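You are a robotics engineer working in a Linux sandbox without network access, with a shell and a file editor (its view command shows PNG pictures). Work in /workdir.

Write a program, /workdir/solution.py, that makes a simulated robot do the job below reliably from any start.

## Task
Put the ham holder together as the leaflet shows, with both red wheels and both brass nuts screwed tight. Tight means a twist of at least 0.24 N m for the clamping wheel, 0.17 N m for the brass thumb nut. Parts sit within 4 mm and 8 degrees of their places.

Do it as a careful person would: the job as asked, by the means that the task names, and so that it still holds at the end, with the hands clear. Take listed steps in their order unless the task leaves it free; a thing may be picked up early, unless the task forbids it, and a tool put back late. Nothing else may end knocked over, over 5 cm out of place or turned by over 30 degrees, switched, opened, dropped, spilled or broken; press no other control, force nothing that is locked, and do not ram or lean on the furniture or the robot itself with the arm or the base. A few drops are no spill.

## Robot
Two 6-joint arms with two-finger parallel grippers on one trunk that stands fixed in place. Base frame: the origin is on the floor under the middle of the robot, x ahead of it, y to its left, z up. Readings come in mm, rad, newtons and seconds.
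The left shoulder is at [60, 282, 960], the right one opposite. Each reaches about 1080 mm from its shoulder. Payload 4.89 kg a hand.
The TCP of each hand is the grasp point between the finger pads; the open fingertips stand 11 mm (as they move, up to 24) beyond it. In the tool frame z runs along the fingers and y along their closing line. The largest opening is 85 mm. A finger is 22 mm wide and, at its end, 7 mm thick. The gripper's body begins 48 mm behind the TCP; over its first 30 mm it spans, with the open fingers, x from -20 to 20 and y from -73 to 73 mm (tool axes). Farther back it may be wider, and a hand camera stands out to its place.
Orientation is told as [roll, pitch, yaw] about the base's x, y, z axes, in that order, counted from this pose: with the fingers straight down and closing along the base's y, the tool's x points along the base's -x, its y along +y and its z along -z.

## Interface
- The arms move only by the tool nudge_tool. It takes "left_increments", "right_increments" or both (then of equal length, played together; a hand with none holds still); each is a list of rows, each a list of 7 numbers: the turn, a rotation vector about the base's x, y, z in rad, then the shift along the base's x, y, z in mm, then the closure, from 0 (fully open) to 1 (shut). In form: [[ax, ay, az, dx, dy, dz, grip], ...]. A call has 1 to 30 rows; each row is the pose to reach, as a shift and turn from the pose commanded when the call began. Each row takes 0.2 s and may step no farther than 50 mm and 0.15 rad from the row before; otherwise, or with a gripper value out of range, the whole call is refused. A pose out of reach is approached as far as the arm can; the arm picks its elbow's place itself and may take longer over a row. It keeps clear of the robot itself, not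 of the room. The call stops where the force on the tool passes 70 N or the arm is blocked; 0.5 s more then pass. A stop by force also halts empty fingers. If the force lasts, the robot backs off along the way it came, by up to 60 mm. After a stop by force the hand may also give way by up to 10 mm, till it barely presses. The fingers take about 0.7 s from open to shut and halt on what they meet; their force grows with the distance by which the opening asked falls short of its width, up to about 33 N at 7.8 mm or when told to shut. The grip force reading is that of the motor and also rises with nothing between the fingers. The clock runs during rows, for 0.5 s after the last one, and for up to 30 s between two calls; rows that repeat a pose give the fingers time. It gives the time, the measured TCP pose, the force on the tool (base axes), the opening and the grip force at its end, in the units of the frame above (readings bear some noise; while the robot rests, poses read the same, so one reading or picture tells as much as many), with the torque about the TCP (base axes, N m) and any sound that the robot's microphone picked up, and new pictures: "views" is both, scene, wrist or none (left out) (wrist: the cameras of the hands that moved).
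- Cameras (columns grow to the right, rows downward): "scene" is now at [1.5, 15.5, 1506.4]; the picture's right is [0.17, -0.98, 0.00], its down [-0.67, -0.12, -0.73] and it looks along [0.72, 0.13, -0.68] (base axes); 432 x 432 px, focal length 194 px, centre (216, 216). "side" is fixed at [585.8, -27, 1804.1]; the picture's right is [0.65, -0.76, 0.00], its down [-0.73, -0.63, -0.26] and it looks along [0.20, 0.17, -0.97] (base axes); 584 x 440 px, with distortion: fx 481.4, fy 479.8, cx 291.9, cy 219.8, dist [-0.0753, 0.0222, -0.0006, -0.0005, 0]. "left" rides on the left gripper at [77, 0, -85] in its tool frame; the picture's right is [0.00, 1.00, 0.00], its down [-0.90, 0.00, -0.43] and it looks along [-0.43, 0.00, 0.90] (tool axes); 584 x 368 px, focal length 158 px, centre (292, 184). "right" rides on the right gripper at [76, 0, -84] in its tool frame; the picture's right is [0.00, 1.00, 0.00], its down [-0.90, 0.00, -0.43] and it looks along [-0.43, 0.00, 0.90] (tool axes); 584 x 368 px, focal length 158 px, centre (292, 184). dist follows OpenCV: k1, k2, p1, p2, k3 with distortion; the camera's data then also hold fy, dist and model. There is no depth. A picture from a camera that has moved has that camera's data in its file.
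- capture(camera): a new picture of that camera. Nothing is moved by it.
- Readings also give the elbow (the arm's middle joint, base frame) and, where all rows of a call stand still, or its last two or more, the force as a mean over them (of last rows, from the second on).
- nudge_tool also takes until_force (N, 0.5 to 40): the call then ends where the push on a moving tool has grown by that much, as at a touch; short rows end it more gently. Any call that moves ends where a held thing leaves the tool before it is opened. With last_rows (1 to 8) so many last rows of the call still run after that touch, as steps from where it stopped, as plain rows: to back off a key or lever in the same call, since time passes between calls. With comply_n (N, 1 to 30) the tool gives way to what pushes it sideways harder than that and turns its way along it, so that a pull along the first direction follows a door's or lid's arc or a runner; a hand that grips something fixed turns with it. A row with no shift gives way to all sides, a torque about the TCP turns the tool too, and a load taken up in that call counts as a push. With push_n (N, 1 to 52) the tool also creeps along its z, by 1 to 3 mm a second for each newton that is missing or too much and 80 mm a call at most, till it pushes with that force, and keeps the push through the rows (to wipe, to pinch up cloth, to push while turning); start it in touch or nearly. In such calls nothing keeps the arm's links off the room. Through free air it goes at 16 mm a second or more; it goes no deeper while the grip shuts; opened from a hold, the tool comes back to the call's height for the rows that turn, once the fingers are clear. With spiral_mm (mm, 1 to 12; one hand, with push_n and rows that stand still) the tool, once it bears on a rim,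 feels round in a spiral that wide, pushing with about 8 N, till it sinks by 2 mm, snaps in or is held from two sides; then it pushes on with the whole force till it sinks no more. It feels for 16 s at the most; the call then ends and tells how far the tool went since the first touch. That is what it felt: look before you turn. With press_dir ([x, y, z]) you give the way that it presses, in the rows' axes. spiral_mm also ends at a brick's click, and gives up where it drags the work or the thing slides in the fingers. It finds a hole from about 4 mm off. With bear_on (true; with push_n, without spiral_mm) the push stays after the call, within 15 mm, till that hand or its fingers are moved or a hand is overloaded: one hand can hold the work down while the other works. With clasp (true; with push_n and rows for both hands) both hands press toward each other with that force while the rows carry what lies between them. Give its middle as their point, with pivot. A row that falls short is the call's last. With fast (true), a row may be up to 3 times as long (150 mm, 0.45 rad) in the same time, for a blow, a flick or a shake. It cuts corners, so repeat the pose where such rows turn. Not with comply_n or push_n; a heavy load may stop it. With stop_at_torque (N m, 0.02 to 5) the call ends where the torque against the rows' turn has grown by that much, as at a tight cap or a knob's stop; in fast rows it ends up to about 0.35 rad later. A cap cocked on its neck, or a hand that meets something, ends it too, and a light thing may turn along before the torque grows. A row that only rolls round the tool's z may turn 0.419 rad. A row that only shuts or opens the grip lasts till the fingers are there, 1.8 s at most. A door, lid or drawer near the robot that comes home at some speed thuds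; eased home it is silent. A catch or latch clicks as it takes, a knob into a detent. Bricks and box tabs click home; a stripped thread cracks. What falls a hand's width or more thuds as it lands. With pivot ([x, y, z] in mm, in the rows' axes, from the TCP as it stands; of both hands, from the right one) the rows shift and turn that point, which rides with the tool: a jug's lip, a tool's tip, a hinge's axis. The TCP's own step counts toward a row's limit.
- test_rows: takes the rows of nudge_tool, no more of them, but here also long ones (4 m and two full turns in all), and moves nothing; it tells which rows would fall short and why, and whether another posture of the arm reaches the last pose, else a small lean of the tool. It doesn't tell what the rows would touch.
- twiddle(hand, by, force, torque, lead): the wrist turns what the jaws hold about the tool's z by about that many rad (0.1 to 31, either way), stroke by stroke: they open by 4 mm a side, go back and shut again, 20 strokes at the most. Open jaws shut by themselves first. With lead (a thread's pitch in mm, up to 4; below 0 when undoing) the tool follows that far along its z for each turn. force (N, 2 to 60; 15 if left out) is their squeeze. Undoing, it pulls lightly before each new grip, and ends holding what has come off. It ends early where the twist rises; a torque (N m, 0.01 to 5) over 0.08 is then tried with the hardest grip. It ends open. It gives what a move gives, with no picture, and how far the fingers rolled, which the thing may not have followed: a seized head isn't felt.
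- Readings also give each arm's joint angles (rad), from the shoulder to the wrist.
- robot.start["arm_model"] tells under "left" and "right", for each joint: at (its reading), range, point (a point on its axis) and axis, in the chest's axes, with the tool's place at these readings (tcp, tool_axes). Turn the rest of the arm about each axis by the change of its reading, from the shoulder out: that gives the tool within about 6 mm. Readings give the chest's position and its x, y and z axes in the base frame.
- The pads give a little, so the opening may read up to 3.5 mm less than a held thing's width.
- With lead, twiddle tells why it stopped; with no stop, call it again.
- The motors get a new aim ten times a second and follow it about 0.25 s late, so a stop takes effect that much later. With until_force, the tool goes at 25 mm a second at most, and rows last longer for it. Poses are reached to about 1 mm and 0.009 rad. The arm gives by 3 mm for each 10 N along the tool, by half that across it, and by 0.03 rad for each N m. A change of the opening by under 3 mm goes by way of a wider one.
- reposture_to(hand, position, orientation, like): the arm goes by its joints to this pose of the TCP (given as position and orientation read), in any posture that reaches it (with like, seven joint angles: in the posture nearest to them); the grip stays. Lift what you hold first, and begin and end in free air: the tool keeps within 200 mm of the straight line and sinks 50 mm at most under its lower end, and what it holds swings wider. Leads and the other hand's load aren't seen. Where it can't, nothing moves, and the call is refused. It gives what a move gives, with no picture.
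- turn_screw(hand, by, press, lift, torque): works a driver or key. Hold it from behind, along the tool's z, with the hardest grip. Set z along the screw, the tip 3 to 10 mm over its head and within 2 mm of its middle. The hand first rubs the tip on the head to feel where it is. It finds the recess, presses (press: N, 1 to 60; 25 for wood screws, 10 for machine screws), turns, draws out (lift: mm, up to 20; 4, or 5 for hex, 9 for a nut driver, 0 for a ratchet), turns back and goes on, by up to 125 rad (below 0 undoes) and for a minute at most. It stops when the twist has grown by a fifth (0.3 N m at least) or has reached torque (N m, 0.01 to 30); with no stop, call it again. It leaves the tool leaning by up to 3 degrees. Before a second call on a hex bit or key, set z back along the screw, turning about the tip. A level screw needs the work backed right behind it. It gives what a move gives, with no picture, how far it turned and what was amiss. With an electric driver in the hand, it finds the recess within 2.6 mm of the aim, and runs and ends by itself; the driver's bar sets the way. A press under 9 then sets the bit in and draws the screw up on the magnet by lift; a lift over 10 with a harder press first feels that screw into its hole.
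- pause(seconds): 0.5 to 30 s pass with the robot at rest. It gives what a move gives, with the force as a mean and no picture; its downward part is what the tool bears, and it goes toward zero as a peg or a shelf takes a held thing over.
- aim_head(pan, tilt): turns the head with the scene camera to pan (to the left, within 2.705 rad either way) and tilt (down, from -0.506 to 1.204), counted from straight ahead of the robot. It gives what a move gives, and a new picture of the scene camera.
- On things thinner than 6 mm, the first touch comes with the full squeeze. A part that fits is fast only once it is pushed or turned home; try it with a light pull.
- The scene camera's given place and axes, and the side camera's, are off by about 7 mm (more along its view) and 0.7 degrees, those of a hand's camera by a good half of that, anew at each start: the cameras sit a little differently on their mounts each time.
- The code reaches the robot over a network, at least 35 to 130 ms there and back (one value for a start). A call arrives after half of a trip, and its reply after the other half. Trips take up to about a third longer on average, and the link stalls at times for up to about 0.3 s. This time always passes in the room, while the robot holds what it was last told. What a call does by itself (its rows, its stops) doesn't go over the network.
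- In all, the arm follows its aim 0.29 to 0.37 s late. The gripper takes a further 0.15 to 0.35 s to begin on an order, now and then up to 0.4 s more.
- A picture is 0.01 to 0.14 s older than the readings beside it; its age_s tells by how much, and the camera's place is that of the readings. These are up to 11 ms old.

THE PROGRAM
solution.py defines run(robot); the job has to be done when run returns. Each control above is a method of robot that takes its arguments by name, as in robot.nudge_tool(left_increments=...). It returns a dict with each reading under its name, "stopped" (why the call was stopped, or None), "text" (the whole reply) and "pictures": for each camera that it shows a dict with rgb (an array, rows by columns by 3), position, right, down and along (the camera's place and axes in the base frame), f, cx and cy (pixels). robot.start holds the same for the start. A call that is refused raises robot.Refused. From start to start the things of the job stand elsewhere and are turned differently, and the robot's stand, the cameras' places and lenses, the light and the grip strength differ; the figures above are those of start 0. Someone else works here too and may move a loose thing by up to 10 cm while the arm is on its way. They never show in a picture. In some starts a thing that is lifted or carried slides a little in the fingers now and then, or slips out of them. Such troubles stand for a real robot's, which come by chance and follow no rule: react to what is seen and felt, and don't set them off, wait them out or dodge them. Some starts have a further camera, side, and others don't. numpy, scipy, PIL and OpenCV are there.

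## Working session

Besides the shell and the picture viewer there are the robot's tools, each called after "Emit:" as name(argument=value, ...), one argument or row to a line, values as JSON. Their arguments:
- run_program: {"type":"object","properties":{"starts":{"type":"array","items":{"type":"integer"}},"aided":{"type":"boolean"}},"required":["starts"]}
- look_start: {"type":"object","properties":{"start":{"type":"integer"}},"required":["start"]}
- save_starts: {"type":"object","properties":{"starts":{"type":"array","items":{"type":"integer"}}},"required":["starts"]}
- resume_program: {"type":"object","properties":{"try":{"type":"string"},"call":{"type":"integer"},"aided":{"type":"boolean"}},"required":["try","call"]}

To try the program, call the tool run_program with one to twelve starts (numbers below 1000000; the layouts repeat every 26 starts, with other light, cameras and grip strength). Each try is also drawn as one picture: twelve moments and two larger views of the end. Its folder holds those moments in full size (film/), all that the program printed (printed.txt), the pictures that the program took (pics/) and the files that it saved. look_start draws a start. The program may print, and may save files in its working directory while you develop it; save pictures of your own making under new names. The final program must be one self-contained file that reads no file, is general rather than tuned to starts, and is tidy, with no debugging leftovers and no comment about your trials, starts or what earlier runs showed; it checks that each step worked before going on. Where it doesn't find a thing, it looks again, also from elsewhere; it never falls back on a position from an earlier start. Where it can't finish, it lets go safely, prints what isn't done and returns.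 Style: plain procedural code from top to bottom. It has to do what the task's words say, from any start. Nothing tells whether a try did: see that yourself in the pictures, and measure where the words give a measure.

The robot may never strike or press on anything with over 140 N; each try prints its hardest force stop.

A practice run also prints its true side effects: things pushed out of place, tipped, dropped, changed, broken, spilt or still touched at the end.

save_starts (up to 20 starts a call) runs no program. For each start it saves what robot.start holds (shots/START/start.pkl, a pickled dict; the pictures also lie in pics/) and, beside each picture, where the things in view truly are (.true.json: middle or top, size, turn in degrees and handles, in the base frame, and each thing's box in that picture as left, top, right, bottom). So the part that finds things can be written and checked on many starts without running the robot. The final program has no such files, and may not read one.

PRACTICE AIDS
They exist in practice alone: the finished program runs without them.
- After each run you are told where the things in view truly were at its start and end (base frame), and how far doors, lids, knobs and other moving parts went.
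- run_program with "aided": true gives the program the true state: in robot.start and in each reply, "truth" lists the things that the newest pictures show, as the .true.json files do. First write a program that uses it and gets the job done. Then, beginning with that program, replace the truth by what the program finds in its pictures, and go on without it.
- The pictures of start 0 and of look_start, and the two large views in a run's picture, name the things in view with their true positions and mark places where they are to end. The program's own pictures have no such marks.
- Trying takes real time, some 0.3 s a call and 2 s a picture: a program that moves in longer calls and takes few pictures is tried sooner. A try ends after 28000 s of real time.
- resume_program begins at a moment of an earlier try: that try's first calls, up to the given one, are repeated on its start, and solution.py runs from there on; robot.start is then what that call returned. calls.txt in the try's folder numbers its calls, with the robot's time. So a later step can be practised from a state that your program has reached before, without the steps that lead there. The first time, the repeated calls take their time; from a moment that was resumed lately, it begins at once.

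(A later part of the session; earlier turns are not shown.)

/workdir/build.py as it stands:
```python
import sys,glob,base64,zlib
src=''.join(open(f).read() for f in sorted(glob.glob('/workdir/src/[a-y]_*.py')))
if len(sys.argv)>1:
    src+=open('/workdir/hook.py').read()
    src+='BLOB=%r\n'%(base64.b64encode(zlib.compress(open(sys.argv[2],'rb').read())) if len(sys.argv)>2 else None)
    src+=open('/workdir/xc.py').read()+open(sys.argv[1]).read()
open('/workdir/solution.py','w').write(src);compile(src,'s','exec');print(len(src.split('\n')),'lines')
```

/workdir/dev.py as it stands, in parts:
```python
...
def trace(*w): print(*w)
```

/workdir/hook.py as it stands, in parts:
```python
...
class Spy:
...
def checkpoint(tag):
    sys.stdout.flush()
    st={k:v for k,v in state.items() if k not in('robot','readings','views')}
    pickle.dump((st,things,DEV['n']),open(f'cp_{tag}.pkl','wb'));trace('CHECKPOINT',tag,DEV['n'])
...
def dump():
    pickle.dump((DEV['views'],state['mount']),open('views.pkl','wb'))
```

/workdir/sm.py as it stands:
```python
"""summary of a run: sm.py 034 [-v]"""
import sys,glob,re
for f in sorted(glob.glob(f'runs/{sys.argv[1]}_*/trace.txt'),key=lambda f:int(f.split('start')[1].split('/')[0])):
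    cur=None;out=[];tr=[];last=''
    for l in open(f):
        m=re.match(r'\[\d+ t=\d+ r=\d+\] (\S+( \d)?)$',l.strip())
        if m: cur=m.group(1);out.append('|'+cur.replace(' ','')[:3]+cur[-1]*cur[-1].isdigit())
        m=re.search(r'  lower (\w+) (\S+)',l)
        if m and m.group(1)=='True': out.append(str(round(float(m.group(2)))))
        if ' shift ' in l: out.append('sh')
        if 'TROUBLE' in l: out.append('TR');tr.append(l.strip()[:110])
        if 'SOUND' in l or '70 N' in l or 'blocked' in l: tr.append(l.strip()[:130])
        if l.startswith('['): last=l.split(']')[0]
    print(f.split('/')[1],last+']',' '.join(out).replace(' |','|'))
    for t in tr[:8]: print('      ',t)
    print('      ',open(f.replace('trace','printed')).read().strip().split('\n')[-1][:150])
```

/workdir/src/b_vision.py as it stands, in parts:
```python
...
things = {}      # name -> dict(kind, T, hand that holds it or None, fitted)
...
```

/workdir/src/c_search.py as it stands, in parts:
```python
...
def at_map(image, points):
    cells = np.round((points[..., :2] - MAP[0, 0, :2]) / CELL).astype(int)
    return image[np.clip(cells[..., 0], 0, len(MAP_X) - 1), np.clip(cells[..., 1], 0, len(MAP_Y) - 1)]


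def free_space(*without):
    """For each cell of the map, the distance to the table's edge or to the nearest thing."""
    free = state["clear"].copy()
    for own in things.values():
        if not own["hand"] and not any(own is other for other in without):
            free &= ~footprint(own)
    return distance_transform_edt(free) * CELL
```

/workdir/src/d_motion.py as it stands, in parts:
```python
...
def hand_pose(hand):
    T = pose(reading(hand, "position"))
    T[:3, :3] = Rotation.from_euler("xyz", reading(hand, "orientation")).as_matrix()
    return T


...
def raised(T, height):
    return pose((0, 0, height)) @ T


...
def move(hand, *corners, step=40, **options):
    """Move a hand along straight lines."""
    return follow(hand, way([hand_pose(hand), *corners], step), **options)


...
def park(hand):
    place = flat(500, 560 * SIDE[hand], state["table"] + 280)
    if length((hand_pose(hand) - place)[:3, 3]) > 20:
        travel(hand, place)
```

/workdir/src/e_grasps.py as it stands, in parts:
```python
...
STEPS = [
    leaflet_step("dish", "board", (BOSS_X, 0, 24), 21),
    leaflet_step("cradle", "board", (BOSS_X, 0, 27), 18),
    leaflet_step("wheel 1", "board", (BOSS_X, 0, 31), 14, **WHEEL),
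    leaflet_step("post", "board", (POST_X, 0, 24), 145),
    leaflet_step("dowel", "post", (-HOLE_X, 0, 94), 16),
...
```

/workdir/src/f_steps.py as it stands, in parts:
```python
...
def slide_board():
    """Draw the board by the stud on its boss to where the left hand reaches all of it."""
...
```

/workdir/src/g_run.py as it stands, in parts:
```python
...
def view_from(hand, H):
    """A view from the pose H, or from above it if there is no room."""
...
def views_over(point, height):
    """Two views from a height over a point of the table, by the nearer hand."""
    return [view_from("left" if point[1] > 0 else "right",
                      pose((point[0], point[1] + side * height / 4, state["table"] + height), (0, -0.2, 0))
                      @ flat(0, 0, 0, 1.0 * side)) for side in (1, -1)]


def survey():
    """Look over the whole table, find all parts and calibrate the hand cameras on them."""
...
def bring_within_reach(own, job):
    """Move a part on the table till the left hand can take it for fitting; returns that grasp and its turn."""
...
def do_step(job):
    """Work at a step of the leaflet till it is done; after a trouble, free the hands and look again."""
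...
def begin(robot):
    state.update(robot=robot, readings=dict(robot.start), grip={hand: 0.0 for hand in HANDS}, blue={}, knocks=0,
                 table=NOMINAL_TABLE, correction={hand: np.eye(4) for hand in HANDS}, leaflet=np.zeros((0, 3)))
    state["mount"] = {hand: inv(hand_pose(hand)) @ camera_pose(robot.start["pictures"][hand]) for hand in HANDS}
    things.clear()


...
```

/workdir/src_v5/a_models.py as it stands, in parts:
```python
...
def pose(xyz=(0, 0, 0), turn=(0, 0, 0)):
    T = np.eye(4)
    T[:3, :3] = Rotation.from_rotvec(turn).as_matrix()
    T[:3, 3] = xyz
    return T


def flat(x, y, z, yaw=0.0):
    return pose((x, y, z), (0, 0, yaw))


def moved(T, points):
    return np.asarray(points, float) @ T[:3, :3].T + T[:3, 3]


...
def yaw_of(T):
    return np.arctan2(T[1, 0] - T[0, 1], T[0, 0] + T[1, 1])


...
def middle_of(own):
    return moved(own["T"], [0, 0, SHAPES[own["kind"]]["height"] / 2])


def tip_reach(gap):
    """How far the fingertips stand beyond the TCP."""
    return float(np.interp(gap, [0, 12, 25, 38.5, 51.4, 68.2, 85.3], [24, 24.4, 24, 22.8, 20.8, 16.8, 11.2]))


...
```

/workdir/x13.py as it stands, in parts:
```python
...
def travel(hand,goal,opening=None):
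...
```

Emit:
run_program(
  starts=[39,40,41,42,43,44,45,46,47,48,49,50],
)

```text
start 39: the program ran to its end; ended at 1078 s after 571 calls; force stops 0; side effects: none; picture: runs/044_start39/film.png
truly, at the start (base frame, mm): ham holder board middle [890.0, 247.0, 824.0], turned -95.0 degrees; fat dish middle [940.0, 584.0, 748.0], turned -104.0 degrees; ham cradle middle [704.0, 515.0, 763.0], turned -89.0 degrees; wooden post middle [997.0, -145.0, 795.0], turned -69.0 degrees; dowel middle [688.0, 313.0, 760.0], turned -57.0 degrees; cross arm middle [805.0, -156.0, 772.0], turned -60.0 degrees; hoof saddle middle [758.0, -10.0, 753.0], turned -88.0 degrees; clamp bar middle [744.0, 98.0, 750.0], turned -12.0 degrees; clamping wheel middle [754.0, 448.0, 750.0], turned -95.0 degrees; brass thumb nut middle [664.0, 152.0, 748.0], turned -96.0 degrees; clamping wheel middle [729.0, 389.0, 750.0], turned -92.0 degrees; brass thumb nut middle [751.0, 254.0, 748.0], turned -70.0 degrees; dowel holder middle [688.0, 313.0, 750.0], turned -57.0 degrees
truly, at the end (base frame, mm): ham holder board middle [865.0, 406.0, 824.0], turned -90.0 degrees; fat dish middle [865.0, 521.0, 772.0], turned -102.0 degrees; ham cradle middle [865.0, 521.0, 790.0], turned -89.0 degrees; wooden post middle [866.0, 266.0, 819.0], turned -89.0 degrees; dowel middle [866.0, 291.0, 874.0], turned -60.0 degrees; cross arm middle [866.0, 277.0, 906.0], turned -90.0 degrees; hoof saddle middle [865.0, 317.0, 907.0], turned -90.0 degrees; clamp bar middle [865.0, 316.0, 930.0], turned -90.0 degrees; clamping wheel middle [866.0, 241.0, 904.0], turned -115.0 degrees; brass thumb nut middle [806.0, 316.0, 933.0], turned -109.0 degrees; clamping wheel middle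 [864.0, 521.0, 781.0], turned -175.0 degrees; brass thumb nut middle [926.0, 317.0, 933.0], turned -98.0 degrees; dowel holder middle [688.0, 313.0, 750.0], turned -57.0 degrees
The ham holder is put together.
TWIST [0.49, 0.41, 0.25, 0.24]

start 40: the program ran to its end; ended at 986 s after 547 calls; force stops 0; side effects: none; picture: runs/044_start40/film.png
truly, at the start (base frame, mm): ham holder board middle [934.0, 231.0, 824.0], turned -83.0 degrees; fat dish middle [950.0, 574.0, 748.0], turned -102.0 degrees; ham cradle middle [745.0, 518.0, 763.0], turned -60.0 degrees; wooden post middle [933.0, -62.0, 795.0], turned -102.0 degrees; dowel middle [664.0, 323.0, 760.0], turned -110.0 degrees; cross arm middle [794.0, -144.0, 772.0], turned -103.0 degrees; hoof saddle middle [768.0, -41.0, 753.0], turned -91.0 degrees; clamp bar middle [713.0, 103.0, 750.0], turned 21.0 degrees; clamping wheel middle [786.0, 309.0, 750.0], turned -69.0 degrees; brass thumb nut middle [652.0, 248.0, 748.0], turned -65.0 degrees; clamping wheel middle [758.0, 383.0, 750.0], turned -104.0 degrees; brass thumb nut middle [796.0, 191.0, 748.0], turned -108.0 degrees; dowel holder middle [664.0, 323.0, 750.0], turned -110.0 degrees
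truly, at the end (base frame, mm): ham holder board middle [830.0, 599.0, 824.0], turned -70.0 degrees; fat dish middle [789.0, 707.0, 772.0], turned -81.0 degrees; ham cradle middle [789.0, 708.0, 790.0], turned -70.0 degrees; wooden post middle [877.0, 467.0, 819.0], turned -70.0 degrees; dowel middle [869.0, 491.0, 874.0], turned -99.0 degrees; cross arm middle [874.0, 478.0, 906.0], turned -70.0 degrees; hoof saddle middle [861.0, 515.0, 907.0], turned -70.0 degrees; clamp bar middle [860.0, 514.0, 930.0], turned 110.0 degrees; clamping wheel middle [886.0, 444.0, 904.0], turned -95.0 degrees; brass thumb nut middle [917.0, 535.0, 933.0], turned -95.0 degrees; clamping wheel middle [790.0, 707.0, 781.0], turned -149.0 degrees; brass thumb nut middle [804.0, 494.0, 933.0], turned -126.0 degrees; dowel holder middle [664.0, 323.0, 750.0], turned -110.0 degrees
The ham holder is put together.
TWIST [0.48, 0.38, 0.25, 0.27]

start 41: the program ran to its end; ended at 1055 s after 619 calls; force stops 0; side effects: none; picture: runs/044_start41/film.png
truly, at the start (base frame, mm): ham holder board middle [891.0, 195.0, 824.0], turned -92.0 degrees; fat dish middle [943.0, 550.0, 748.0], turned -120.0 degrees; ham cradle middle [729.0, 502.0, 763.0], turned -84.0 degrees; wooden post middle [926.0, -71.0, 795.0], turned -96.0 degrees; dowel middle [690.0, 275.0, 760.0], turned -70.0 degrees; cross arm middle [766.0, -164.0, 772.0], turned -125.0 degrees; hoof saddle middle [708.0, -23.0, 753.0], turned -100.0 degrees; clamp bar middle [671.0, 117.0, 750.0], turned 11.0 degrees; clamping wheel middle [654.0, 405.0, 750.0], turned -69.0 degrees; brass thumb nut middle [753.0, 146.0, 748.0], turned -97.0 degrees; clamping wheel middle [739.0, 395.0, 750.0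], turned -112.0 degrees; brass thumb nut middle [760.0, 257.0, 748.0], turned -53.0 degrees; dowel holder middle [690.0, 275.0, 750.0], turned -70.0 degrees
truly, at the end (base frame, mm): ham holder board middle [854.0, 426.0, 824.0], turned -85.0 degrees; fat dish middle [844.0, 540.0, 772.0], turned -112.0 degrees; ham cradle middle [843.0, 541.0, 790.0], turned -85.0 degrees; wooden post middle [866.0, 287.0, 819.0], turned -85.0 degrees; dowel middle [864.0, 311.0, 874.0], turned -50.0 degrees; cross arm middle [865.0, 297.0, 906.0], turned -85.0 degrees; hoof saddle middle [862.0, 337.0, 907.0], turned -85.0 degrees; clamp bar middle [862.0, 336.0, 930.0], turned 95.0 degrees; clamping wheel middle [843.0, 541.0, 781.0], turned -77.0 degrees; brass thumb nut middle [921.0, 341.0, 933.0], turned -119.0 degrees; clamping wheel middle [868.0, 262.0, 904.0], turned -146.0 degrees; brass thumb nut middle [801.0, 331.0, 933.0], turned -99.0 degrees; dowel holder middle [689.0, 276.0, 750.0], turned -69.0 degrees
The ham holder is put together.
TWIST [0.4, 0.43, 0.26, 0.23]

start 42: the program ran to its end; ended at 1174 s after 662 calls; force stops 0; side effects: none; picture: runs/044_start42/film.png
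truly, at the start (base frame, mm): ham holder board middle [907.0, 204.0, 824.0], turned -89.0 degrees; fat dish middle [1008.0, 546.0, 748.0], turned -119.0 degrees; ham cradle middle [736.0, 516.0, 763.0], turned -97.0 degrees; wooden post middle [917.0, -125.0, 795.0], turned -84.0 degrees; dowel middle [699.0, 325.0, 760.0], turned -85.0 degrees; cross arm middle [748.0, -167.0, 772.0], turned -74.0 degrees; hoof saddle middle [712.0, -32.0, 753.0], turned -90.0 degrees; clamp bar middle [713.0, 74.0, 750.0], turned 0.0 degrees; clamping wheel middle [700.0, 442.0, 750.0], turned -85.0 degrees; brass thumb nut middle [682.0, 196.0, 748.0], turned -95.0 degrees; clamping wheel middle [765.0, 439.0, 750.0], turned -87.0 degrees; brass thumb nut middle [767.0, 324.0, 748.0], turned -61.0 degrees; dowel holder middle [699.0, 325.0, 750.0], turned -85.0 degrees
truly, at the end (base frame, mm): ham holder board middle [844.0, 571.0, 824.0], turned -77.0 degrees; fat dish middle [817.0, 683.0, 772.0], turned -108.0 degrees; ham cradle middle [817.0, 683.0, 790.0], turned -77.0 degrees; wooden post middle [874.0, 434.0, 819.0], turned -77.0 degrees; dowel middle [869.0, 458.0, 874.0], turned -73.0 degrees; cross arm middle [873.0, 444.0, 906.0], turned -77.0 degrees; hoof saddle middle [864.0, 483.0, 907.0], turned -77.0 degrees; clamp bar middle [863.0, 481.0, 930.0], turned 102.0 degrees; clamping wheel middle [818.0, 683.0, 781.0], turned -156.0 degrees; brass thumb nut middle [806.0, 469.0, 933.0], turned -118.0 degrees; clamping wheel middle [880.0, 410.0, 904.0], turned -83.0 degrees; brass thumb nut middle [923.0, 495.0, 933.0], turned -103.0 degrees; dowel holder middle [699.0, 325.0, 750.0], turned -85.0 degrees
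The ham holder is put together.
TWIST [0.46, 0.35, 0.24, 0.23]

start 43: the program ran to its end; ended at 1183 s after 685 calls; force stops 0; side effects: none; picture: runs/044_start43/film.png
truly, at the start (base frame, mm): ham holder board middle [930.0, 221.0, 824.0], turned -83.0 degrees; fat dish middle [944.0, 530.0, 748.0], turned -110.0 degrees; ham cradle middle [730.0, 506.0, 763.0], turned -77.0 degrees; wooden post middle [973.0, -118.0, 795.0], turned -121.0 degrees; dowel middle [713.0, 306.0, 760.0], turned -90.0 degrees; cross arm middle [749.0, -159.0, 772.0], turned -97.0 degrees; hoof saddle middle [707.0, -45.0, 753.0], turned -85.0 degrees; clamp bar middle [702.0, 117.0, 750.0], turned 7.0 degrees; clamping wheel middle [652.0, 389.0, 750.0], turned -87.0 degrees; brass thumb nut middle [672.0, 252.0, 748.0], turned -98.0 degrees; clamping wheel middle [710.0, 416.0, 750.0], turned -71.0 degrees; brass thumb nut middle [778.0, 309.0, 748.0], turned -53.0 degrees; dowel holder middle [713.0, 306.0, 750.0], turned -90.0 degrees
truly, at the end (base frame, mm): ham holder board middle [842.0, 569.0, 824.0], turned -78.0 degrees; fat dish middle [817.0, 681.0, 772.0], turned -96.0 degrees; ham cradle middle [818.0, 681.0, 790.0], turned -77.0 degrees; wooden post middle [872.0, 432.0, 819.0], turned -78.0 degrees; dowel middle [867.0, 457.0, 874.0], turned -75.0 degrees; cross arm middle [869.0, 442.0, 906.0], turned -78.0 degrees; hoof saddle middle [862.0, 480.0, 907.0], turned -78.0 degrees; clamp bar middle [860.0, 481.0, 930.0], turned 102.0 degrees; clamping wheel middle [817.0, 681.0, 781.0], turned -161.0 degrees; brass thumb nut middle [920.0, 494.0, 933.0], turned -120.0 degrees; clamping wheel middle [878.0, 407.0, 904.0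], turned -105.0 degrees; brass thumb nut middle [802.0, 468.0, 933.0], turned -81.0 degrees; dowel holder middle [713.0, 306.0, 750.0], turned -90.0 degrees
dish: it has slipped out of the fingers
The ham holder is put together.
TWIST [0.51, 0.36, 0.22, 0.21]

start 44: the program ran to its end; ended at 1092 s after 609 calls; force stops 0; side effects: none; picture: runs/044_start44/film.png
truly, at the start (base frame, mm): ham holder board middle [913.0, 241.0, 824.0], turned -78.0 degrees; fat dish middle [962.0, 578.0, 748.0], turned -121.0 degrees; ham cradle middle [740.0, 527.0, 763.0], turned -95.0 degrees; wooden post middle [934.0, -136.0, 795.0], turned -91.0 degrees; dowel middle [690.0, 314.0, 760.0], turned -62.0 degrees; cross arm middle [758.0, -183.0, 772.0], turned -81.0 degrees; hoof saddle middle [706.0, -18.0, 753.0], turned -86.0 degrees; clamp bar middle [672.0, 126.0, 750.0], turned -21.0 degrees; clamping wheel middle [683.0, 386.0, 750.0], turned -73.0 degrees; brass thumb nut middle [674.0, 250.0, 748.0], turned -92.0 degrees; clamping wheel middle [755.0, 269.0, 750.0], turned -88.0 degrees; brass thumb nut middle [767.0, 168.0, 748.0], turned -64.0 degrees; dowel holder middle [690.0, 314.0, 750.0], turned -62.0 degrees
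truly, at the end (base frame, mm): ham holder board middle [830.0, 457.0, 824.0], turned -70.0 degrees; fat dish middle [790.0, 565.0, 772.0], turned -98.0 degrees; ham cradle middle [790.0, 566.0, 790.0], turned -70.0 degrees; wooden post middle [878.0, 325.0, 819.0], turned -70.0 degrees; dowel middle [869.0, 349.0, 874.0], turned -94.0 degrees; cross arm middle [874.0, 335.0, 906.0], turned -69.0 degrees; hoof saddle middle [860.0, 373.0, 907.0], turned -69.0 degrees; clamp bar middle [859.0, 373.0, 930.0], turned -69.0 degrees; clamping wheel middle [887.0, 302.0, 904.0], turned -75.0 degrees; brass thumb nut middle [916.0, 393.0, 933.0], turned -163.0 degrees; clamping wheel middle [791.0, 565.0, 781.0], turned -149.0 degrees; brass thumb nut middle [804.0, 351.0, 933.0], turned -99.0 degrees; dowel holder middle [690.0, 314.0, 750.0], turned -62.0 degrees
The ham holder is put together.
TWIST [0.46, 0.37, 0.22, 0.22]

start 45: the program ran to its end; ended at 1132 s after 651 calls; force stops 0; side effects: none; picture: runs/044_start45/film.png
truly, at the start (base frame, mm): ham holder board middle [892.0, 219.0, 824.0], turned -99.0 degrees; fat dish middle [943.0, 579.0, 748.0], turned -117.0 degrees; ham cradle middle [735.0, 517.0, 763.0], turned -92.0 degrees; wooden post middle [1006.0, -107.0, 795.0], turned -97.0 degrees; dowel middle [679.0, 308.0, 760.0], turned -77.0 degrees; cross arm middle [799.0, -189.0, 772.0], turned -98.0 degrees; hoof saddle middle [810.0, -53.0, 753.0], turned -81.0 degrees; clamp bar middle [708.0, 78.0, 750.0], turned -20.0 degrees; clamping wheel middle [692.0, 393.0, 750.0], turned -52.0 degrees; brass thumb nut middle [676.0, 249.0, 748.0], turned -97.0 degrees; clamping wheel middle [750.0, 390.0, 750.0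], turned -90.0 degrees; brass thumb nut middle [734.0, 212.0, 748.0], turned -78.0 degrees; dowel holder middle [679.0, 308.0, 750.0], turned -77.0 degrees
truly, at the end (base frame, mm): ham holder board middle [855.0, 414.0, 824.0], turned -88.0 degrees; fat dish middle [851.0, 529.0, 772.0], turned -114.0 degrees; ham cradle middle [851.0, 529.0, 790.0], turned -87.0 degrees; wooden post middle [860.0, 274.0, 819.0], turned -87.0 degrees; dowel middle [859.0, 299.0, 874.0], turned -88.0 degrees; cross arm middle [860.0, 285.0, 906.0], turned -88.0 degrees; hoof saddle middle [859.0, 325.0, 907.0], turned -88.0 degrees; clamp bar middle [858.0, 324.0, 930.0], turned -88.0 degrees; clamping wheel middle [852.0, 529.0, 781.0], turned -77.0 degrees; brass thumb nut middle [918.0, 326.0, 933.0], turned -66.0 degrees; clamping wheel middle [861.0, 249.0, 904.0], turned -121.0 degrees; brass thumb nut middle [798.0, 322.0, 933.0], turned -100.0 degrees; dowel holder middle [678.0, 308.0, 750.0], turned -77.0 degrees
The ham holder is put together.
TWIST [0.53, 0.43, 0.22, 0.21]

start 46: the program ran to its end; ended at 976 s after 416 calls; force stops 0; side effects: none; picture: runs/044_start46/film.png
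truly, at the start (base frame, mm): ham holder board middle [912.0, 253.0, 824.0], turned -94.0 degrees; fat dish middle [922.0, 580.0, 748.0], turned -72.0 degrees; ham cradle middle [738.0, 508.0, 763.0], turned -87.0 degrees; wooden post middle [938.0, -147.0, 795.0], turned -125.0 degrees; dowel middle [688.0, 291.0, 760.0], turned -65.0 degrees; cross arm middle [726.0, -170.0, 772.0], turned -91.0 degrees; hoof saddle middle [742.0, -8.0, 753.0], turned -92.0 degrees; clamp bar middle [687.0, 126.0, 750.0], turned 1.0 degrees; clamping wheel middle [686.0, 377.0, 750.0], turned -112.0 degrees; brass thumb nut middle [751.0, 128.0, 748.0], turned -126.0 degrees; clamping wheel middle [759.0, 331.0, 750.0], turned -67.0 degrees; brass thumb nut middle [773.0, 212.0, 748.0], turned -82.0 degrees; dowel holder middle [688.0, 291.0, 750.0], turned -65.0 degrees
truly, at the end (base frame, mm): ham holder board middle [854.0, 557.0, 824.0], turned -83.0 degrees; fat dish middle [841.0, 672.0, 772.0], turned -63.0 degrees; ham cradle middle [839.0, 671.0, 790.0], turned -82.0 degrees; wooden post middle [813.0, 118.0, 769.0], turned -131.0 degrees; dowel middle [688.0, 291.0, 760.0], turned -65.0 degrees; cross arm middle [726.0, -170.0, 772.0], turned -91.0 degrees; hoof saddle middle [742.0, -8.0, 753.0], turned -92.0 degrees; clamp bar middle [687.0, 126.0, 750.0], turned 1.0 degrees; clamping wheel middle [686.0, 377.0, 750.0], turned -112.0 degrees; brass thumb nut middle [749.0, 128.0, 749.0], turned -125.0 degrees; clamping wheel middle [840.0, 671.0, 781.0], turned -72.0 degrees; brass thumb nut middle [773.0, 212.0, 748.0], turned -82.0 degrees; dowel holder middle [688.0, 291.0, 750.0], turned -65.0 degrees
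post: it has slipped out of the fingers
post: it has slipped out of the fingers
post: the post is nowhere to be seen
post: the post is nowhere to be seen
post: the post is nowhere to be seen
post: the post is nowhere to be seen
post: the post is nowhere to be seen
post: the post is nowhere to be seen
Giving up: the post could not be fitted.
Not done: post, dowel, arm, wheel 2, saddle, bar, nut 1, nut 2.
TWIST [0.49]

start 47: the program ran to its end; ended at 962 s after 541 calls; force stops 0; side effects: none; picture: runs/044_start47/film.png
truly, at the start (base frame, mm): ham holder board middle [912.0, 240.0, 824.0], turned -95.0 degrees; fat dish middle [970.0, 536.0, 748.0], turned -97.0 degrees; ham cradle middle [751.0, 519.0, 763.0], turned -93.0 degrees; wooden post middle [871.0, -33.0, 795.0], turned -116.0 degrees; dowel middle [742.0, 291.0, 760.0], turned -55.0 degrees; cross arm middle [883.0, -180.0, 772.0], turned -67.0 degrees; hoof saddle middle [725.0, -11.0, 753.0], turned -87.0 degrees; clamp bar middle [733.0, 103.0, 750.0], turned -20.0 degrees; clamping wheel middle [689.0, 388.0, 750.0], turned -62.0 degrees; brass thumb nut middle [650.0, 213.0, 748.0], turned -82.0 degrees; clamping wheel middle [755.0, 365.0, 750.0], turned -104.0 degrees; brass thumb nut middle [788.0, 230.0, 748.0], turned -113.0 degrees; dowel holder middle [742.0, 291.0, 750.0], turned -55.0 degrees
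truly, at the end (base frame, mm): ham holder board middle [848.0, 512.0, 824.0], turned -79.0 degrees; fat dish middle [824.0, 624.0, 772.0], turned -83.0 degrees; ham cradle middle [824.0, 625.0, 790.0], turned -78.0 degrees; wooden post middle [875.0, 374.0, 819.0], turned -78.0 degrees; dowel middle [870.0, 398.0, 874.0], turned -49.0 degrees; cross arm middle [873.0, 384.0, 906.0], turned -78.0 degrees; hoof saddle middle [865.0, 423.0, 907.0], turned -78.0 degrees; clamp bar middle [864.0, 423.0, 930.0], turned -78.0 degrees; clamping wheel middle [880.0, 350.0, 904.0], turned -81.0 degrees; brass thumb nut middle [923.0, 435.0, 933.0], turned -95.0 degrees; clamping wheel middle [825.0, 624.0, 781.0], turned -158.0 degrees; brass thumb nut middle [806.0, 410.0, 933.0], turned -122.0 degrees
The ham holder is put together.
TWIST [0.46, 0.35, 0.24, 0.26]

start 48: the program ran to its end; ended at 940 s after 499 calls; force stops 0; side effects: none; picture: runs/044_start48/film.png
truly, at the start (base frame, mm): ham holder board middle [916.0, 227.0, 824.0], turned -84.0 degrees; fat dish middle [948.0, 549.0, 748.0], turned -76.0 degrees; ham cradle middle [712.0, 466.0, 763.0], turned -93.0 degrees; wooden post middle [1013.0, -134.0, 795.0], turned -122.0 degrees; dowel middle [687.0, 286.0, 760.0], turned -76.0 degrees; cross arm middle [802.0, -170.0, 772.0], turned -72.0 degrees; hoof saddle middle [807.0, -36.0, 753.0], turned -90.0 degrees; clamp bar middle [740.0, 89.0, 750.0], turned -10.0 degrees; clamping wheel middle [667.0, 354.0, 750.0], turned -67.0 degrees; brass thumb nut middle [672.0, 176.0, 748.0], turned -94.0 degrees; clamping wheel middle [776.0, 375.0, 750.0], turned -115.0 degrees; brass thumb nut middle [783.0, 311.0, 748.0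], turned -82.0 degrees; dowel holder middle [687.0, 286.0, 750.0], turned -76.0 degrees
truly, at the end (base frame, mm): ham holder board middle [838.0, 615.0, 824.0], turned -78.0 degrees; fat dish middle [812.0, 728.0, 772.0], turned -61.0 degrees; ham cradle middle [813.0, 728.0, 790.0], turned -78.0 degrees; wooden post middle [868.0, 479.0, 819.0], turned -78.0 degrees; dowel middle [862.0, 503.0, 874.0], turned -78.0 degrees; cross arm middle [865.0, 489.0, 906.0], turned -78.0 degrees; hoof saddle middle [857.0, 528.0, 907.0], turned -78.0 degrees; clamp bar middle [858.0, 527.0, 930.0], turned -78.0 degrees; clamping wheel middle [814.0, 728.0, 781.0], turned -67.0 degrees; brass thumb nut middle [798.0, 515.0, 933.0], turned -106.0 degrees; clamping wheel middle [873.0, 454.0, 904.0], turned -122.0 degrees; brass thumb nut middle [916.0, 540.0, 933.0], turned -100.0 degrees; dowel holder middle [687.0, 286.0, 750.0], turned -76.0 degrees
The ham holder is put together.
TWIST [0.67, 0.4, 0.25, 0.25]

start 49: the program ran to its end; ended at 961 s after 544 calls; force stops 0; side effects: none; picture: runs/044_start49/film.png
truly, at the start (base frame, mm): ham holder board middle [892.0, 242.0, 824.0], turned -96.0 degrees; fat dish middle [908.0, 589.0, 748.0], turned -92.0 degrees; ham cradle middle [722.0, 497.0, 763.0], turned -85.0 degrees; wooden post middle [1042.0, -124.0, 795.0], turned -75.0 degrees; dowel middle [754.0, 265.0, 760.0], turned -91.0 degrees; cross arm middle [868.0, -210.0, 772.0], turned -89.0 degrees; hoof saddle middle [785.0, -51.0, 753.0], turned -98.0 degrees; clamp bar middle [710.0, 114.0, 750.0], turned 8.0 degrees; clamping wheel middle [656.0, 313.0, 750.0], turned -62.0 degrees; brass thumb nut middle [762.0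, 137.0, 748.0], turned -82.0 degrees; clamping wheel middle [750.0, 394.0, 750.0], turned -75.0 degrees; brass thumb nut middle [694.0, 225.0, 748.0], turned -76.0 degrees; dowel holder middle [754.0, 265.0, 750.0], turned -91.0 degrees
truly, at the end (base frame, mm): ham holder board middle [858.0, 412.0, 824.0], turned -86.0 degrees; fat dish middle [850.0, 527.0, 772.0], turned -87.0 degrees; ham cradle middle [850.0, 527.0, 790.0], turned -86.0 degrees; wooden post middle [867.0, 272.0, 819.0], turned -86.0 degrees; dowel middle [865.0, 297.0, 874.0], turned -85.0 degrees; cross arm middle [866.0, 282.0, 906.0], turned -86.0 degrees; hoof saddle middle [864.0, 322.0, 907.0], turned -86.0 degrees; clamp bar middle [864.0, 322.0, 930.0], turned 94.0 degrees; clamping wheel middle [850.0, 527.0, 781.0], turned -77.0 degrees; brass thumb nut middle [923.0, 326.0, 933.0], turned -101.0 degrees; clamping wheel middle [869.0, 247.0, 904.0], turned -90.0 degrees; brass thumb nut middle [804.0, 318.0, 933.0], turned -92.0 degrees
The ham holder is put together.
TWIST [0.63, 0.41, 0.25, 0.24]

start 50: the program ran to its end; ended at 1130 s after 714 calls; force stops 0; side effects: none; picture: runs/044_start50/film.png
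truly, at the start (base frame, mm): ham holder board middle [921.0, 201.0, 824.0], turned -86.0 degrees; fat dish middle [961.0, 572.0, 748.0], turned -92.0 degrees; ham cradle middle [726.0, 519.0, 763.0], turned -117.0 degrees; wooden post middle [956.0, -105.0, 795.0], turned -67.0 degrees; dowel middle [679.0, 280.0, 760.0], turned -58.0 degrees; cross arm middle [735.0, -180.0, 772.0], turned -102.0 degrees; hoof saddle middle [710.0, -32.0, 753.0], turned -70.0 degrees; clamp bar middle [687.0, 131.0, 750.0], turned -21.0 degrees; clamping wheel middle [674.0, 396.0, 750.0], turned -115.0 degrees; brass thumb nut middle [798.0, 222.0, 748.0], turned -83.0 degrees; clamping wheel middle [768.0, 372.0, 750.0], turned -129.0 degrees; brass thumb nut middle [794.0, 306.0, 748.0], turned -120.0 degrees; dowel holder middle [679.0, 280.0, 750.0], turned -58.0 degrees
truly, at the end (base frame, mm): ham holder board middle [835.0, 561.0, 824.0], turned -73.0 degrees; fat dish middle [801.0, 670.0, 772.0], turned -72.0 degrees; ham cradle middle [800.0, 670.0, 790.0], turned -72.0 degrees; wooden post middle [877.0, 428.0, 819.0], turned -72.0 degrees; dowel middle [870.0, 452.0, 874.0], turned -72.0 degrees; cross arm middle [874.0, 438.0, 906.0], turned -72.0 degrees; hoof saddle middle [862.0, 475.0, 907.0], turned -72.0 degrees; clamp bar middle [863.0, 475.0, 930.0], turned -72.0 degrees; clamping wheel middle [885.0, 403.0, 904.0], turned -137.0 degrees; brass thumb nut middle [920.0, 493.0, 933.0], turned -98.0 degrees; clamping wheel middle [801.0, 671.0, 781.0], turned -157.0 degrees; brass thumb nut middle [805.0, 457.0, 933.0], turned -160.0 degrees; dowel holder middle [679.0, 280.0, 750.0], turned -58.0 degrees
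dish: it has shifted too far in the fingers
The ham holder is put together.
TWIST [0.53, 0.4, 0.22, 0.21]
```

```bash
cd /workdir && python3 sm.py 044
```

```text
044_start39 [569 t=1071 r=1492] |dis 0|cra 0|whe1 8|pos sh sh 0|dow 0|arm sh|whe2 10 8|sad 0|bar 18 17 18 0|nut1 12 12 13 6|nut2 9 6
       TWIST [0.49, 0.41, 0.25, 0.24]
044_start40 [545 t=980 r=1426] |dis -1|cra 3 0|whe1 8|pos sh 0|dow 0|arm sh 34|whe2 7|sad 0|bar 17 0|nut1 6|nut2 6
       TWIST [0.48, 0.38, 0.25, 0.27]
044_start41 [617 t=1049 r=1568] |dis|cra 0|whe1 8|pos sh 0|dow 0|arm sh 20 0|whe2 7|sad 0|bar 0|nut1 11 12 12 12 11 13 6|nut2 12 6
       TWIST [0.4, 0.43, 0.26, 0.23]
044_start42 [660 t=1168 r=1797] |dis 1|cra 4 3 0|whe1 8|pos sh 130 0|dow 0|arm sh 0|whe2 sh 14 7|sad sh 0|bar 0|nut1 6|nut2 6
       TWIST [0.46, 0.35, 0.24, 0.23]
044_start43 [683 t=1177 r=1789] |dis TR|dis|cra 0|whe1 8|pos sh 0|dow 0|arm 23 19 0|whe2 14 14 7|sad -1|bar 0|nut1 6|nut2 6
       [43 t=82 r=91] TROUBLE dish: it has slipped out of the fingers
       TWIST [0.51, 0.36, 0.22, 0.21]
044_start44 [607 t=1086 r=1603] |dis|cra 0|whe1 9 8|pos sh 130 0|dow 0|arm sh 30|whe2 8|sad 0|bar 6 0|nut1 12 6|nut2 6
       TWIST [0.46, 0.37, 0.22, 0.22]
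044_start45 [649 t=1126 r=1687] |dis|cra 0|whe1 8|pos sh 0|dow 0|arm sh 20 0|whe2 13 13 8|sad 0|bar 1|nut1 12 6|nut2 6
       TWIST [0.53, 0.43, 0.22, 0.21]
044_start46 [414 t=950 r=1128] |dis|cra -1|whe1 8|pos sh TR|pos sh TR|pos TR|pos TR|pos TR|pos TR|pos TR|pos TR
       [143 t=275 r=369] TROUBLE post: it has slipped out of the fingers
       [187 t=360 r=440] TROUBLE post: it has slipped out of the fingers
       [225 t=441 r=544] TROUBLE post: the post is nowhere to be seen
       [264 t=549 r=663] TROUBLE post: the post is nowhere to be seen
       [297 t=632 r=754] TROUBLE post: the post is nowhere to be seen
       [336 t=737 r=877] TROUBLE post: the post is nowhere to be seen
       [375 t=843 r=1002] TROUBLE post: the post is nowhere to be seen
       [414 t=950 r=1128] TROUBLE post: the post is nowhere to be seen
       TWIST [0.49]
044_start47 [539 t=956 r=1402] |dis -2|cra 0|whe1 14 12 7|pos sh 0|dow 15 14 15 0|arm sh 20 0|whe2 8|sad 0|bar 0|nut1 6|nut2 11 11 6
       TWIST [0.46, 0.35, 0.24, 0.26]
044_start48 [497 t=934 r=1330] |dis -1|cra 0|whe1 8|pos sh 130 1|dow 0|arm sh|whe2 8|sad 0|bar 0|nut1 6|nut2 6
       TWIST [0.67, 0.4, 0.25, 0.25]
044_start49 [542 t=955 r=1431] |dis 0|cra 0|whe1 8|pos sh sh 130 130 0|dow 15 15 0|arm sh|whe2 7|sad 0|bar 18 0|nut1 12 6|nut2 6
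       TWIST [0.63, 0.41, 0.25, 0.24]
044_start50 [712 t=1124 r=1861] |dis TR|dis|cra 0|whe1 11 8|pos sh 129 0|dow 15 0|arm|whe2 7|sad 0|bar 0|nut1 6|nut2 6
       [43 t=78 r=99] TROUBLE dish: it has shifted too far in the fingers
       TWIST [0.53, 0.4, 0.22, 0.21]
```

```bash
cd /workdir && awk '/\] post$/{f=1} f' runs/044_start46/trace.txt | head -36 | cut -c1-200; sed -n '/^13[6-9] /p;/^14[0-3] /p;/^18[0-7] /p' runs/044_start46/calls.log | cut -c1-260; python3 show.py 44s46 142 186 193 196 raw full | cut -c1-600
```

```text
[135 t=257 r=353] post
[135 t=257 r=354]  shift right [ 937.98 -146.32] [862.  84.] [15.  0.]
[138 t=266 r=360]   seen 0.99 [-0.14 -0.36 -0.  ] 0.87
[138 t=266 r=360]   flipped 0.84
[141 t=273 r=365]   gap 40.3 30.9 [-0.6  0.2  0.7]
[142 t=273 r=366]   in fingers 0.98 [-0.15  0.74 -0.  ] 0.18
     >> nudge_tool {} | stopped in row 11 (right hand): the held thing left the tool; the commanded pose is now the measured one
[143 t=275 r=369] TROUBLE post: it has slipped out of the fingers
[143 t=275 r=369] post
[152 t=295 r=385]   search post [0.   0.93] [883.07  19.99 740.15] [919.88 -95.66 740.15] [   0.   -126.72]
[159 t=313 r=399]   search post [0.   0.95] [919.88 -95.66 740.15] [919.97 -95.11 740.15] [   0.   -126.75]
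[159 t=313 r=399]  shift right [919.97 -95.11] [862.  84.] [15.  0.]
[161 t=319 r=404]   seen 0.99 [-0.05 -0.58 -0.  ] 0.88
[161 t=319 r=404]   flipped 0.84
[167 t=327 r=410]   gap 39.9 30.8 [0.3 0.5 0.3]
[168 t=327 r=411]   in fingers 0.96 [ 0.15  0.65 -0.  ] 0.04
[170 t=330 r=415]   hold 0.91 [-0.11 -0.3 ] free 0.98 1.06 [ 0.   -0.28 -0.91] -0.07 39.9 -0.82
[172 t=334 r=419]   down [-0.26 -0.5   0.36]
[175 t=337 r=422]   seen 0.99 [ 0.35  0.11 -0.  ] 0.87
[175 t=337 r=422]   flipped 0.83
[179 t=347 r=429]   assembly 0.8 [ 0.12  0.12 -0.  ] 0.03
[181 t=350 r=432]   seen 0.99 [ 0.07 -0.54 -0.  ] 0.86
[181 t=350 r=432]   flipped 0.8
[181 t=350 r=432]   review bar 0.52
[185 t=357 r=437]   gap 39.8 30.7 [0.5 0.1 0. ]
[186 t=357 r=438]   in fingers 0.93 [ 0.2   0.41 -0.  ] -0.16
     >> nudge_tool {} | stopped in row 11 (left hand): the held thing left the tool; the commanded pose is now the measured one
[187 t=360 r=440] TROUBLE post: it has slipped out of the fingers
[187 t=360 r=440] post
[193 t=368 r=447]   review nut 0.28
[193 t=368 r=458]   search post [ 0.    0.44 -0.08  0.19  0.21] [862.32 138.97 740.15] [1042.76   93.66  785.15] [ 90.   -91.53]
[193 t=368 r=458]   search nut [0. 0.] [750.51 128.34 740.15] [750.51 128.34 740.15] [ 0.   -3.28]
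[199 t=390 r=482]   search post [0.   0.25 0.2  0.14 0.18] [862.32 138.97 740.15] [861.73 155.42 740.15] [ 0.   87.61]
[199 t=390 r=482]   search nut [0. 0.] [750.51 128.34 740.15] [750.51 128.34 740.15] [ 0.   -3.28]
[225 t=441 r=544]   search post [0.   0.34 0.26 0.32] [862.32 138.97 740.15] [733.77 162.83 785.15] [ 90.  -38.8]
[225 t=441 r=544]   search nut [0.  0.4] [750.51 128.34 740.15] [750.15 126.16 740.15] [   0. -180.]
136 261.7 nudge l n=14 [  -0.      0.     -0.47 -339.9  -111.5   186.65    0.44] {} -> [ 500.9  559.6 1019.5] [-0.11  0.11  0.23] F[ 0.5  0.3 -0.6] T[-0.03 -0.01  0.02] gap 48.5 0.0 
137 266.0 nudge r n=18 [   0.13   -0.24    0.96  425.44  395.22 -116.48    0.32] {} -> [ 926.8 -164.4  904.8] [  0.23 -15.07  55.69] F[ 0.5 -0.7  0.3] T[ 0.01  0.02 -0.03] gap 58.5 0.0 
139 270.0 nudge r n=8 [ -0.    -0.    -0.     7.73  12.91 -54.     0.32] {'until_force': 5} -> [ 933.7 -150.3  851. ] [  0.11 -15.01  55.18] F[ 0.4 -0.1  0.4] T[-0.02 -0.01  0.03] gap 58.5 0.1 
140 270.9 nudge r n=1 [-0.    0.    0.    0.83 -1.19 -0.2   0.32] {} -> [ 934.1 -151.5  851.1] [  0.11 -15.01  55.18] F[-0.2 -0.3  0.4] T[-0.01  0.    0.02] gap 58.5 0.0 
141 272.6 nudge r n=2 [0. 0. 0. 0. 0. 0. 1.] {} -> [ 934.4 -151.1  850.4] [  0.11 -15.01  55.29] F[-0.6  0.2  0.7] T[0.17 0.03 0.04] gap 40.3 30.9 
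143 275.4 nudge r n=12 [  0.     0.     0.   -75.32 229.52  20.     1.  ] {} -> [880.3  14.3 897. ] [  0.23 -15.01  55.18] F[-0.1  0.1  0.6] T[-0.03  0.    0.02] gap 0.1 24.9 stopped in row 11 (right hand): the held thing left the tool; the comm
180 350.3 nudge l n=11 [  -0.     -0.     -0.77   -5.9  -328.9   -60.28    0.32] {} -> [865.   90.  895.2] [-0.11  0.11 53.  ] F[-0.4  0.   0. ] T[-0.01  0.01  0.  ] gap 58.2 0.1 
182 351.4 nudge l n=1 [ 0.   -0.    0.    0.18 -2.93 -2.48  0.32] {} -> [865.8  87.  892. ] [-0.11  0.11 53.11] F[ 0.9 -0.7 -0.1] T[-0.01  0.08 -0.02] gap 58.2 0.1 
183 354.0 nudge l n=7 [  0.     0.    -0.    -0.62   0.07 -49.28   0.32] {'until_force': 5} -> [864.9  86.3 842.1] [-0.11  0.11 53.11] F[0.3 0.3 0.7] T[0.04 0.06 0.02] gap 58.2 0.1 
184 354.9 nudge l n=1 [ 0.   -0.   -0.    0.28  0.77  0.62  0.32] {} -> [864.6  87.3 842.1] [-0.11  0.11 53.  ] F[0.6 0.2 0.1] T[ 0.02  0.01 -0.02] gap 58.2 0.0 
185 357.1 nudge l n=2 [0. 0. 0. 0. 0. 0. 1.] {} -> [865.3  87.2 842. ] [ 0.    0.11 53.11] F[0.5 0.1 0. ] T[-0.01  0.01 -0.02] gap 39.8 30.7 
187 359.9 nudge l n=20 [ -0.     0.     0.77   5.38 335.47 187.     1.  ] {} -> [ 864.3  143.3 1038.4] [-0.29  0.   60.28] F[ 0.1  0.  -0.1] T[-0.05  0.   -0.03] gap 0.0 25.2 stopped in row 11 (left hand): the held thing left the tool; the comma
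[4, 7, 10, 14, 17, 20, 23, 26, 29, 32, 35, 37, 42, 45, 52, 54, 58, 61, 69, 71, 76, 78, 80, 82, 85, 87, 94, 97, 135, 138, 142, 149, 152, 156, 159, 161, 168, 170, 175, 179, 181, 186, 190, 193, 196, 199, 203, 206, 209, 213, 216, 219, 222, 225, 229, 232, 235, 238, 242, 245, 248, 252, 255, 258, 261, 264, 268, 271, 275, 278, 281, 285, 288, 291, 294, 297, 301, 304, 307, 310, 314, 317, 320, 324, 327, 330, 333, 336, 340, 343, 346, 349, 353, 356, 359, 363, 366, 369, 372, 375, 379, 382, 385, 388, 392, 395, 398, 402, 405, 408, 411, 414]
```

View /workdir/v/a.png

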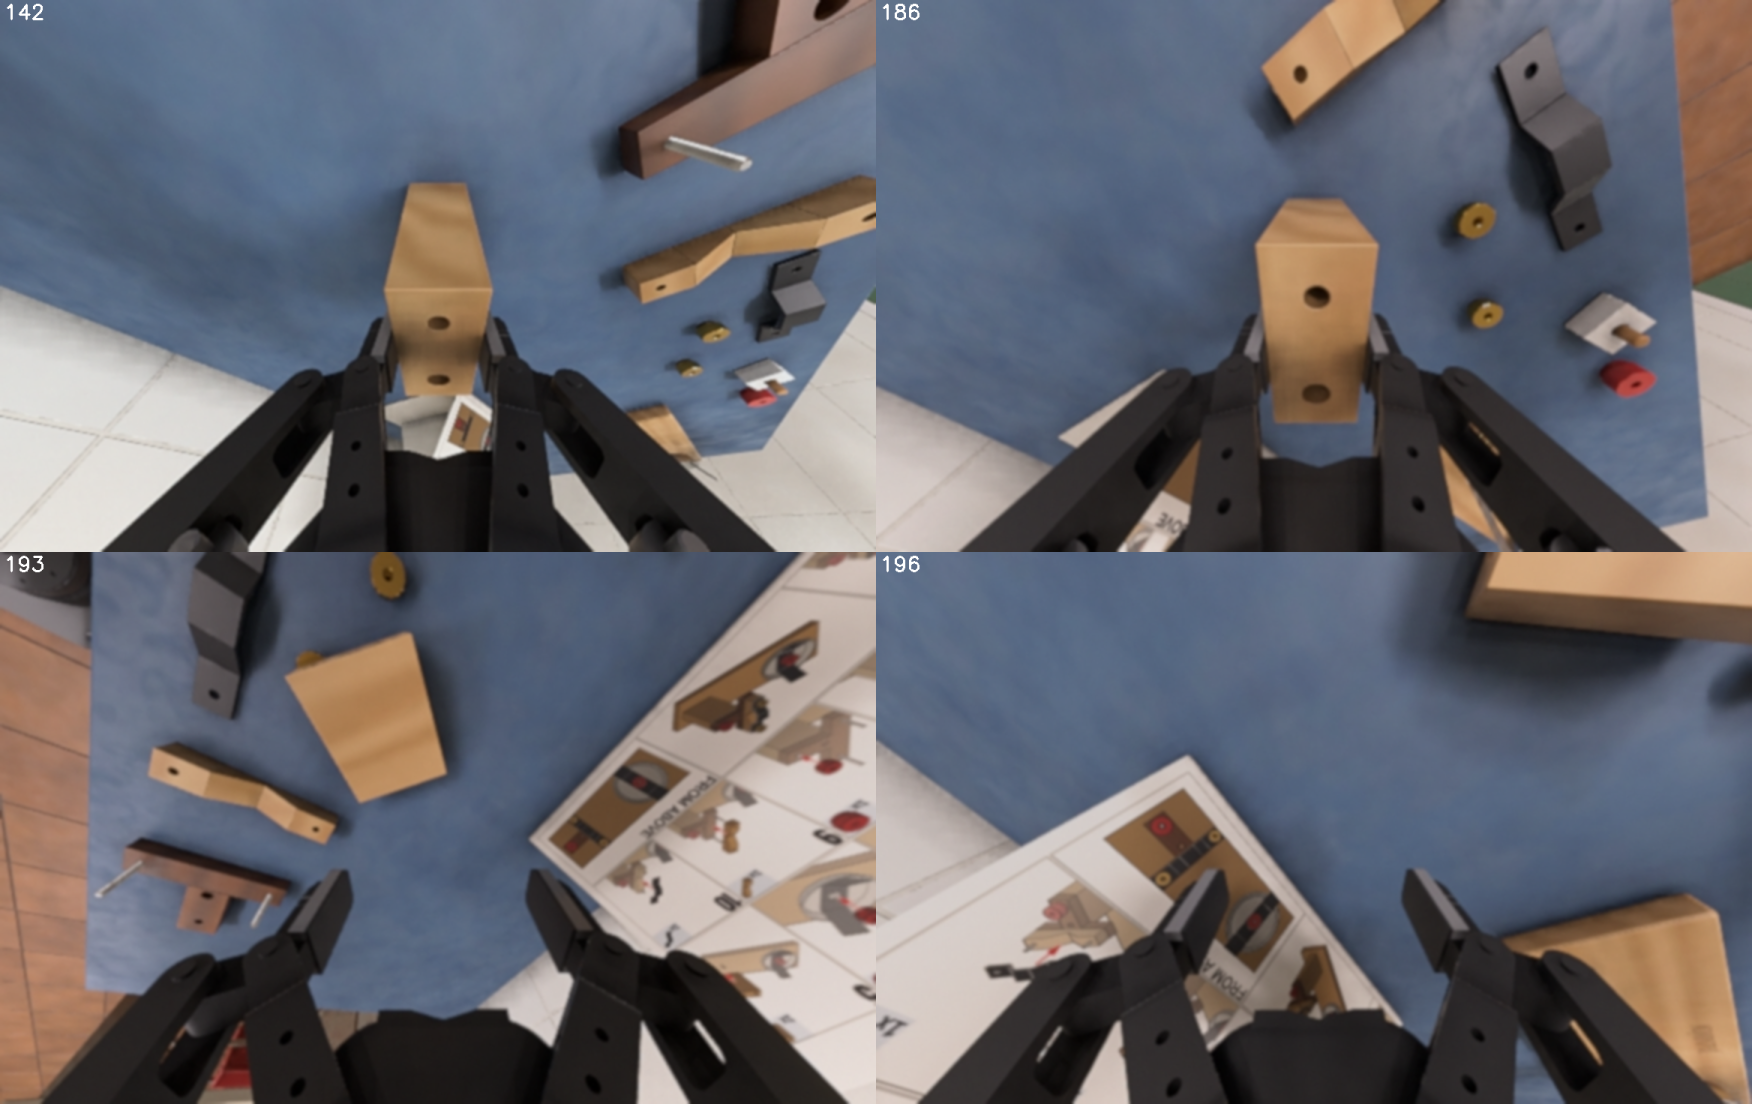

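```bash
cd /workdir && python3 - <<'EOF'
import json,glob
f=sorted(glob.glob('shots/0/pics/*scene*.true.json'))[0]
d=json.load(open(f));d=d if isinstance(d,list) else d.get('things',d)
for t in d:
    if 'post' in t['name']: print(t)
EOF
cat > x16.py <<'EOF'
def knock_over(own,side=1):
    T=own['T'];H=T@flat(0,-side*45,95+tip_reach(0),np.pi/2)
    H=min((H,H@flat(0,0,0,np.pi)),key=lambda H:abs(yaw_of(H)))
    park('right');travel('left',H,0);move('left',pose(T[:3,1]*side*75)@H,step=6);move('left',raised(hand_pose('left'),90))
def run(robot):
    try:
        begin(Spy(robot));survey()
        own=things['post'];job=STEPS[3]
        for job_ in STEPS[:2]: do_step(job_)
        slide_board()
        bring_within_reach(own,job)
        T=own['T'];trace('POST',T[:3,3],np.degrees(yaw_of(T)))
        side=max((1,-1),key=lambda s:at_map(free_space(own),moved(T,[(x,s*y,0) for x in(-45,0,45) for y in (60,100,140,180)])).min())
        knock_over(own,side);checkpoint('k')
        lying=T@pose((0,side*20,0),(-side*np.pi/2,0,0))@flat(0,-side*20,0);own['T']=lying
        for v in views_over(middle_of(own),150): pass
        c=middle_of(own)
        for e in (1,-1):
            d=lying[:3,2]*e;yaw=np.arctan2(-d[1],-d[0])
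            view_from('left',flat(*(c+d*95+(0,0,70)),yaw)@pose(turn=(0,-0.3,0)))
    except Exception as e:
        import traceback;traceback.print_exc(file=TRACE);print('FAILED',repr(e))
    finally: dump();TRACE.flush()
EOF
python3 build.py x16.py
```

```text
{'name': 'wooden post', 'centre': [943.0, -137.0, 795.0], 'size': [90.0, 40.0, 110.0], 'yaw': -91.0, 'tilt': 0, 'foot_top_z': [740.0, 850.0], 'box': [262, 187, 282, 208]}
2009 lines
```

Emit:
run_program(
  starts=[14],
  aided=true,
)

```text
start 14: the program ran to its end; ended at 203 s after 109 calls; force stops 0; side effects: none; picture: runs/045_start14/film.png
truly, at the start (base frame, mm): ham holder board middle [934.0, 231.0, 824.0], turned -83.0 degrees; fat dish middle [950.0, 574.0, 748.0], turned -102.0 degrees; ham cradle middle [745.0, 518.0, 763.0], turned -60.0 degrees; wooden post middle [933.0, -62.0, 795.0], turned -102.0 degrees; dowel middle [664.0, 323.0, 760.0], turned -110.0 degrees; cross arm middle [794.0, -144.0, 772.0], turned -103.0 degrees; hoof saddle middle [768.0, -41.0, 753.0], turned -91.0 degrees; clamp bar middle [713.0, 103.0, 750.0], turned 21.0 degrees; clamping wheel middle [786.0, 309.0, 750.0], turned -69.0 degrees; brass thumb nut middle [652.0, 248.0, 748.0], turned -65.0 degrees; clamping wheel middle [758.0, 383.0, 750.0], turned -104.0 degrees; brass thumb nut middle [796.0, 191.0, 748.0], turned -108.0 degrees; dowel holder middle [664.0, 323.0, 750.0], turned -110.0 degrees
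truly, at the end (base frame, mm): ham holder board middle [833.0, 595.0, 824.0], turned -69.0 degrees; fat dish middle [791.0, 703.0, 772.0], turned -79.0 degrees; ham cradle middle [791.0, 703.0, 790.0], turned -69.0 degrees; wooden post middle [920.0, 53.0, 760.0], turned -102.0 degrees; dowel middle [664.0, 323.0, 760.0], turned -110.0 degrees; cross arm middle [794.0, -144.0, 772.0], turned -103.0 degrees; hoof saddle middle [768.0, -41.0, 753.0], turned -91.0 degrees; clamp bar middle [713.0, 103.0, 750.0], turned 21.0 degrees; clamping wheel middle [786.0, 309.0, 750.0], turned -69.0 degrees; brass thumb nut middle [652.0, 248.0, 748.0], turned -65.0 degrees; clamping wheel middle [758.0, 383.0, 750.0], turned -104.0 degrees; brass thumb nut middle [796.0, 191.0, 748.0], turned -108.0 degrees; dowel holder middle [664.0, 323.0, 750.0], turned -110.0 degrees; leaflet middle [1183.0, 177.0, 873.0], turned -93.0 degrees
FAILED Trouble('the left hand did not get through')
```

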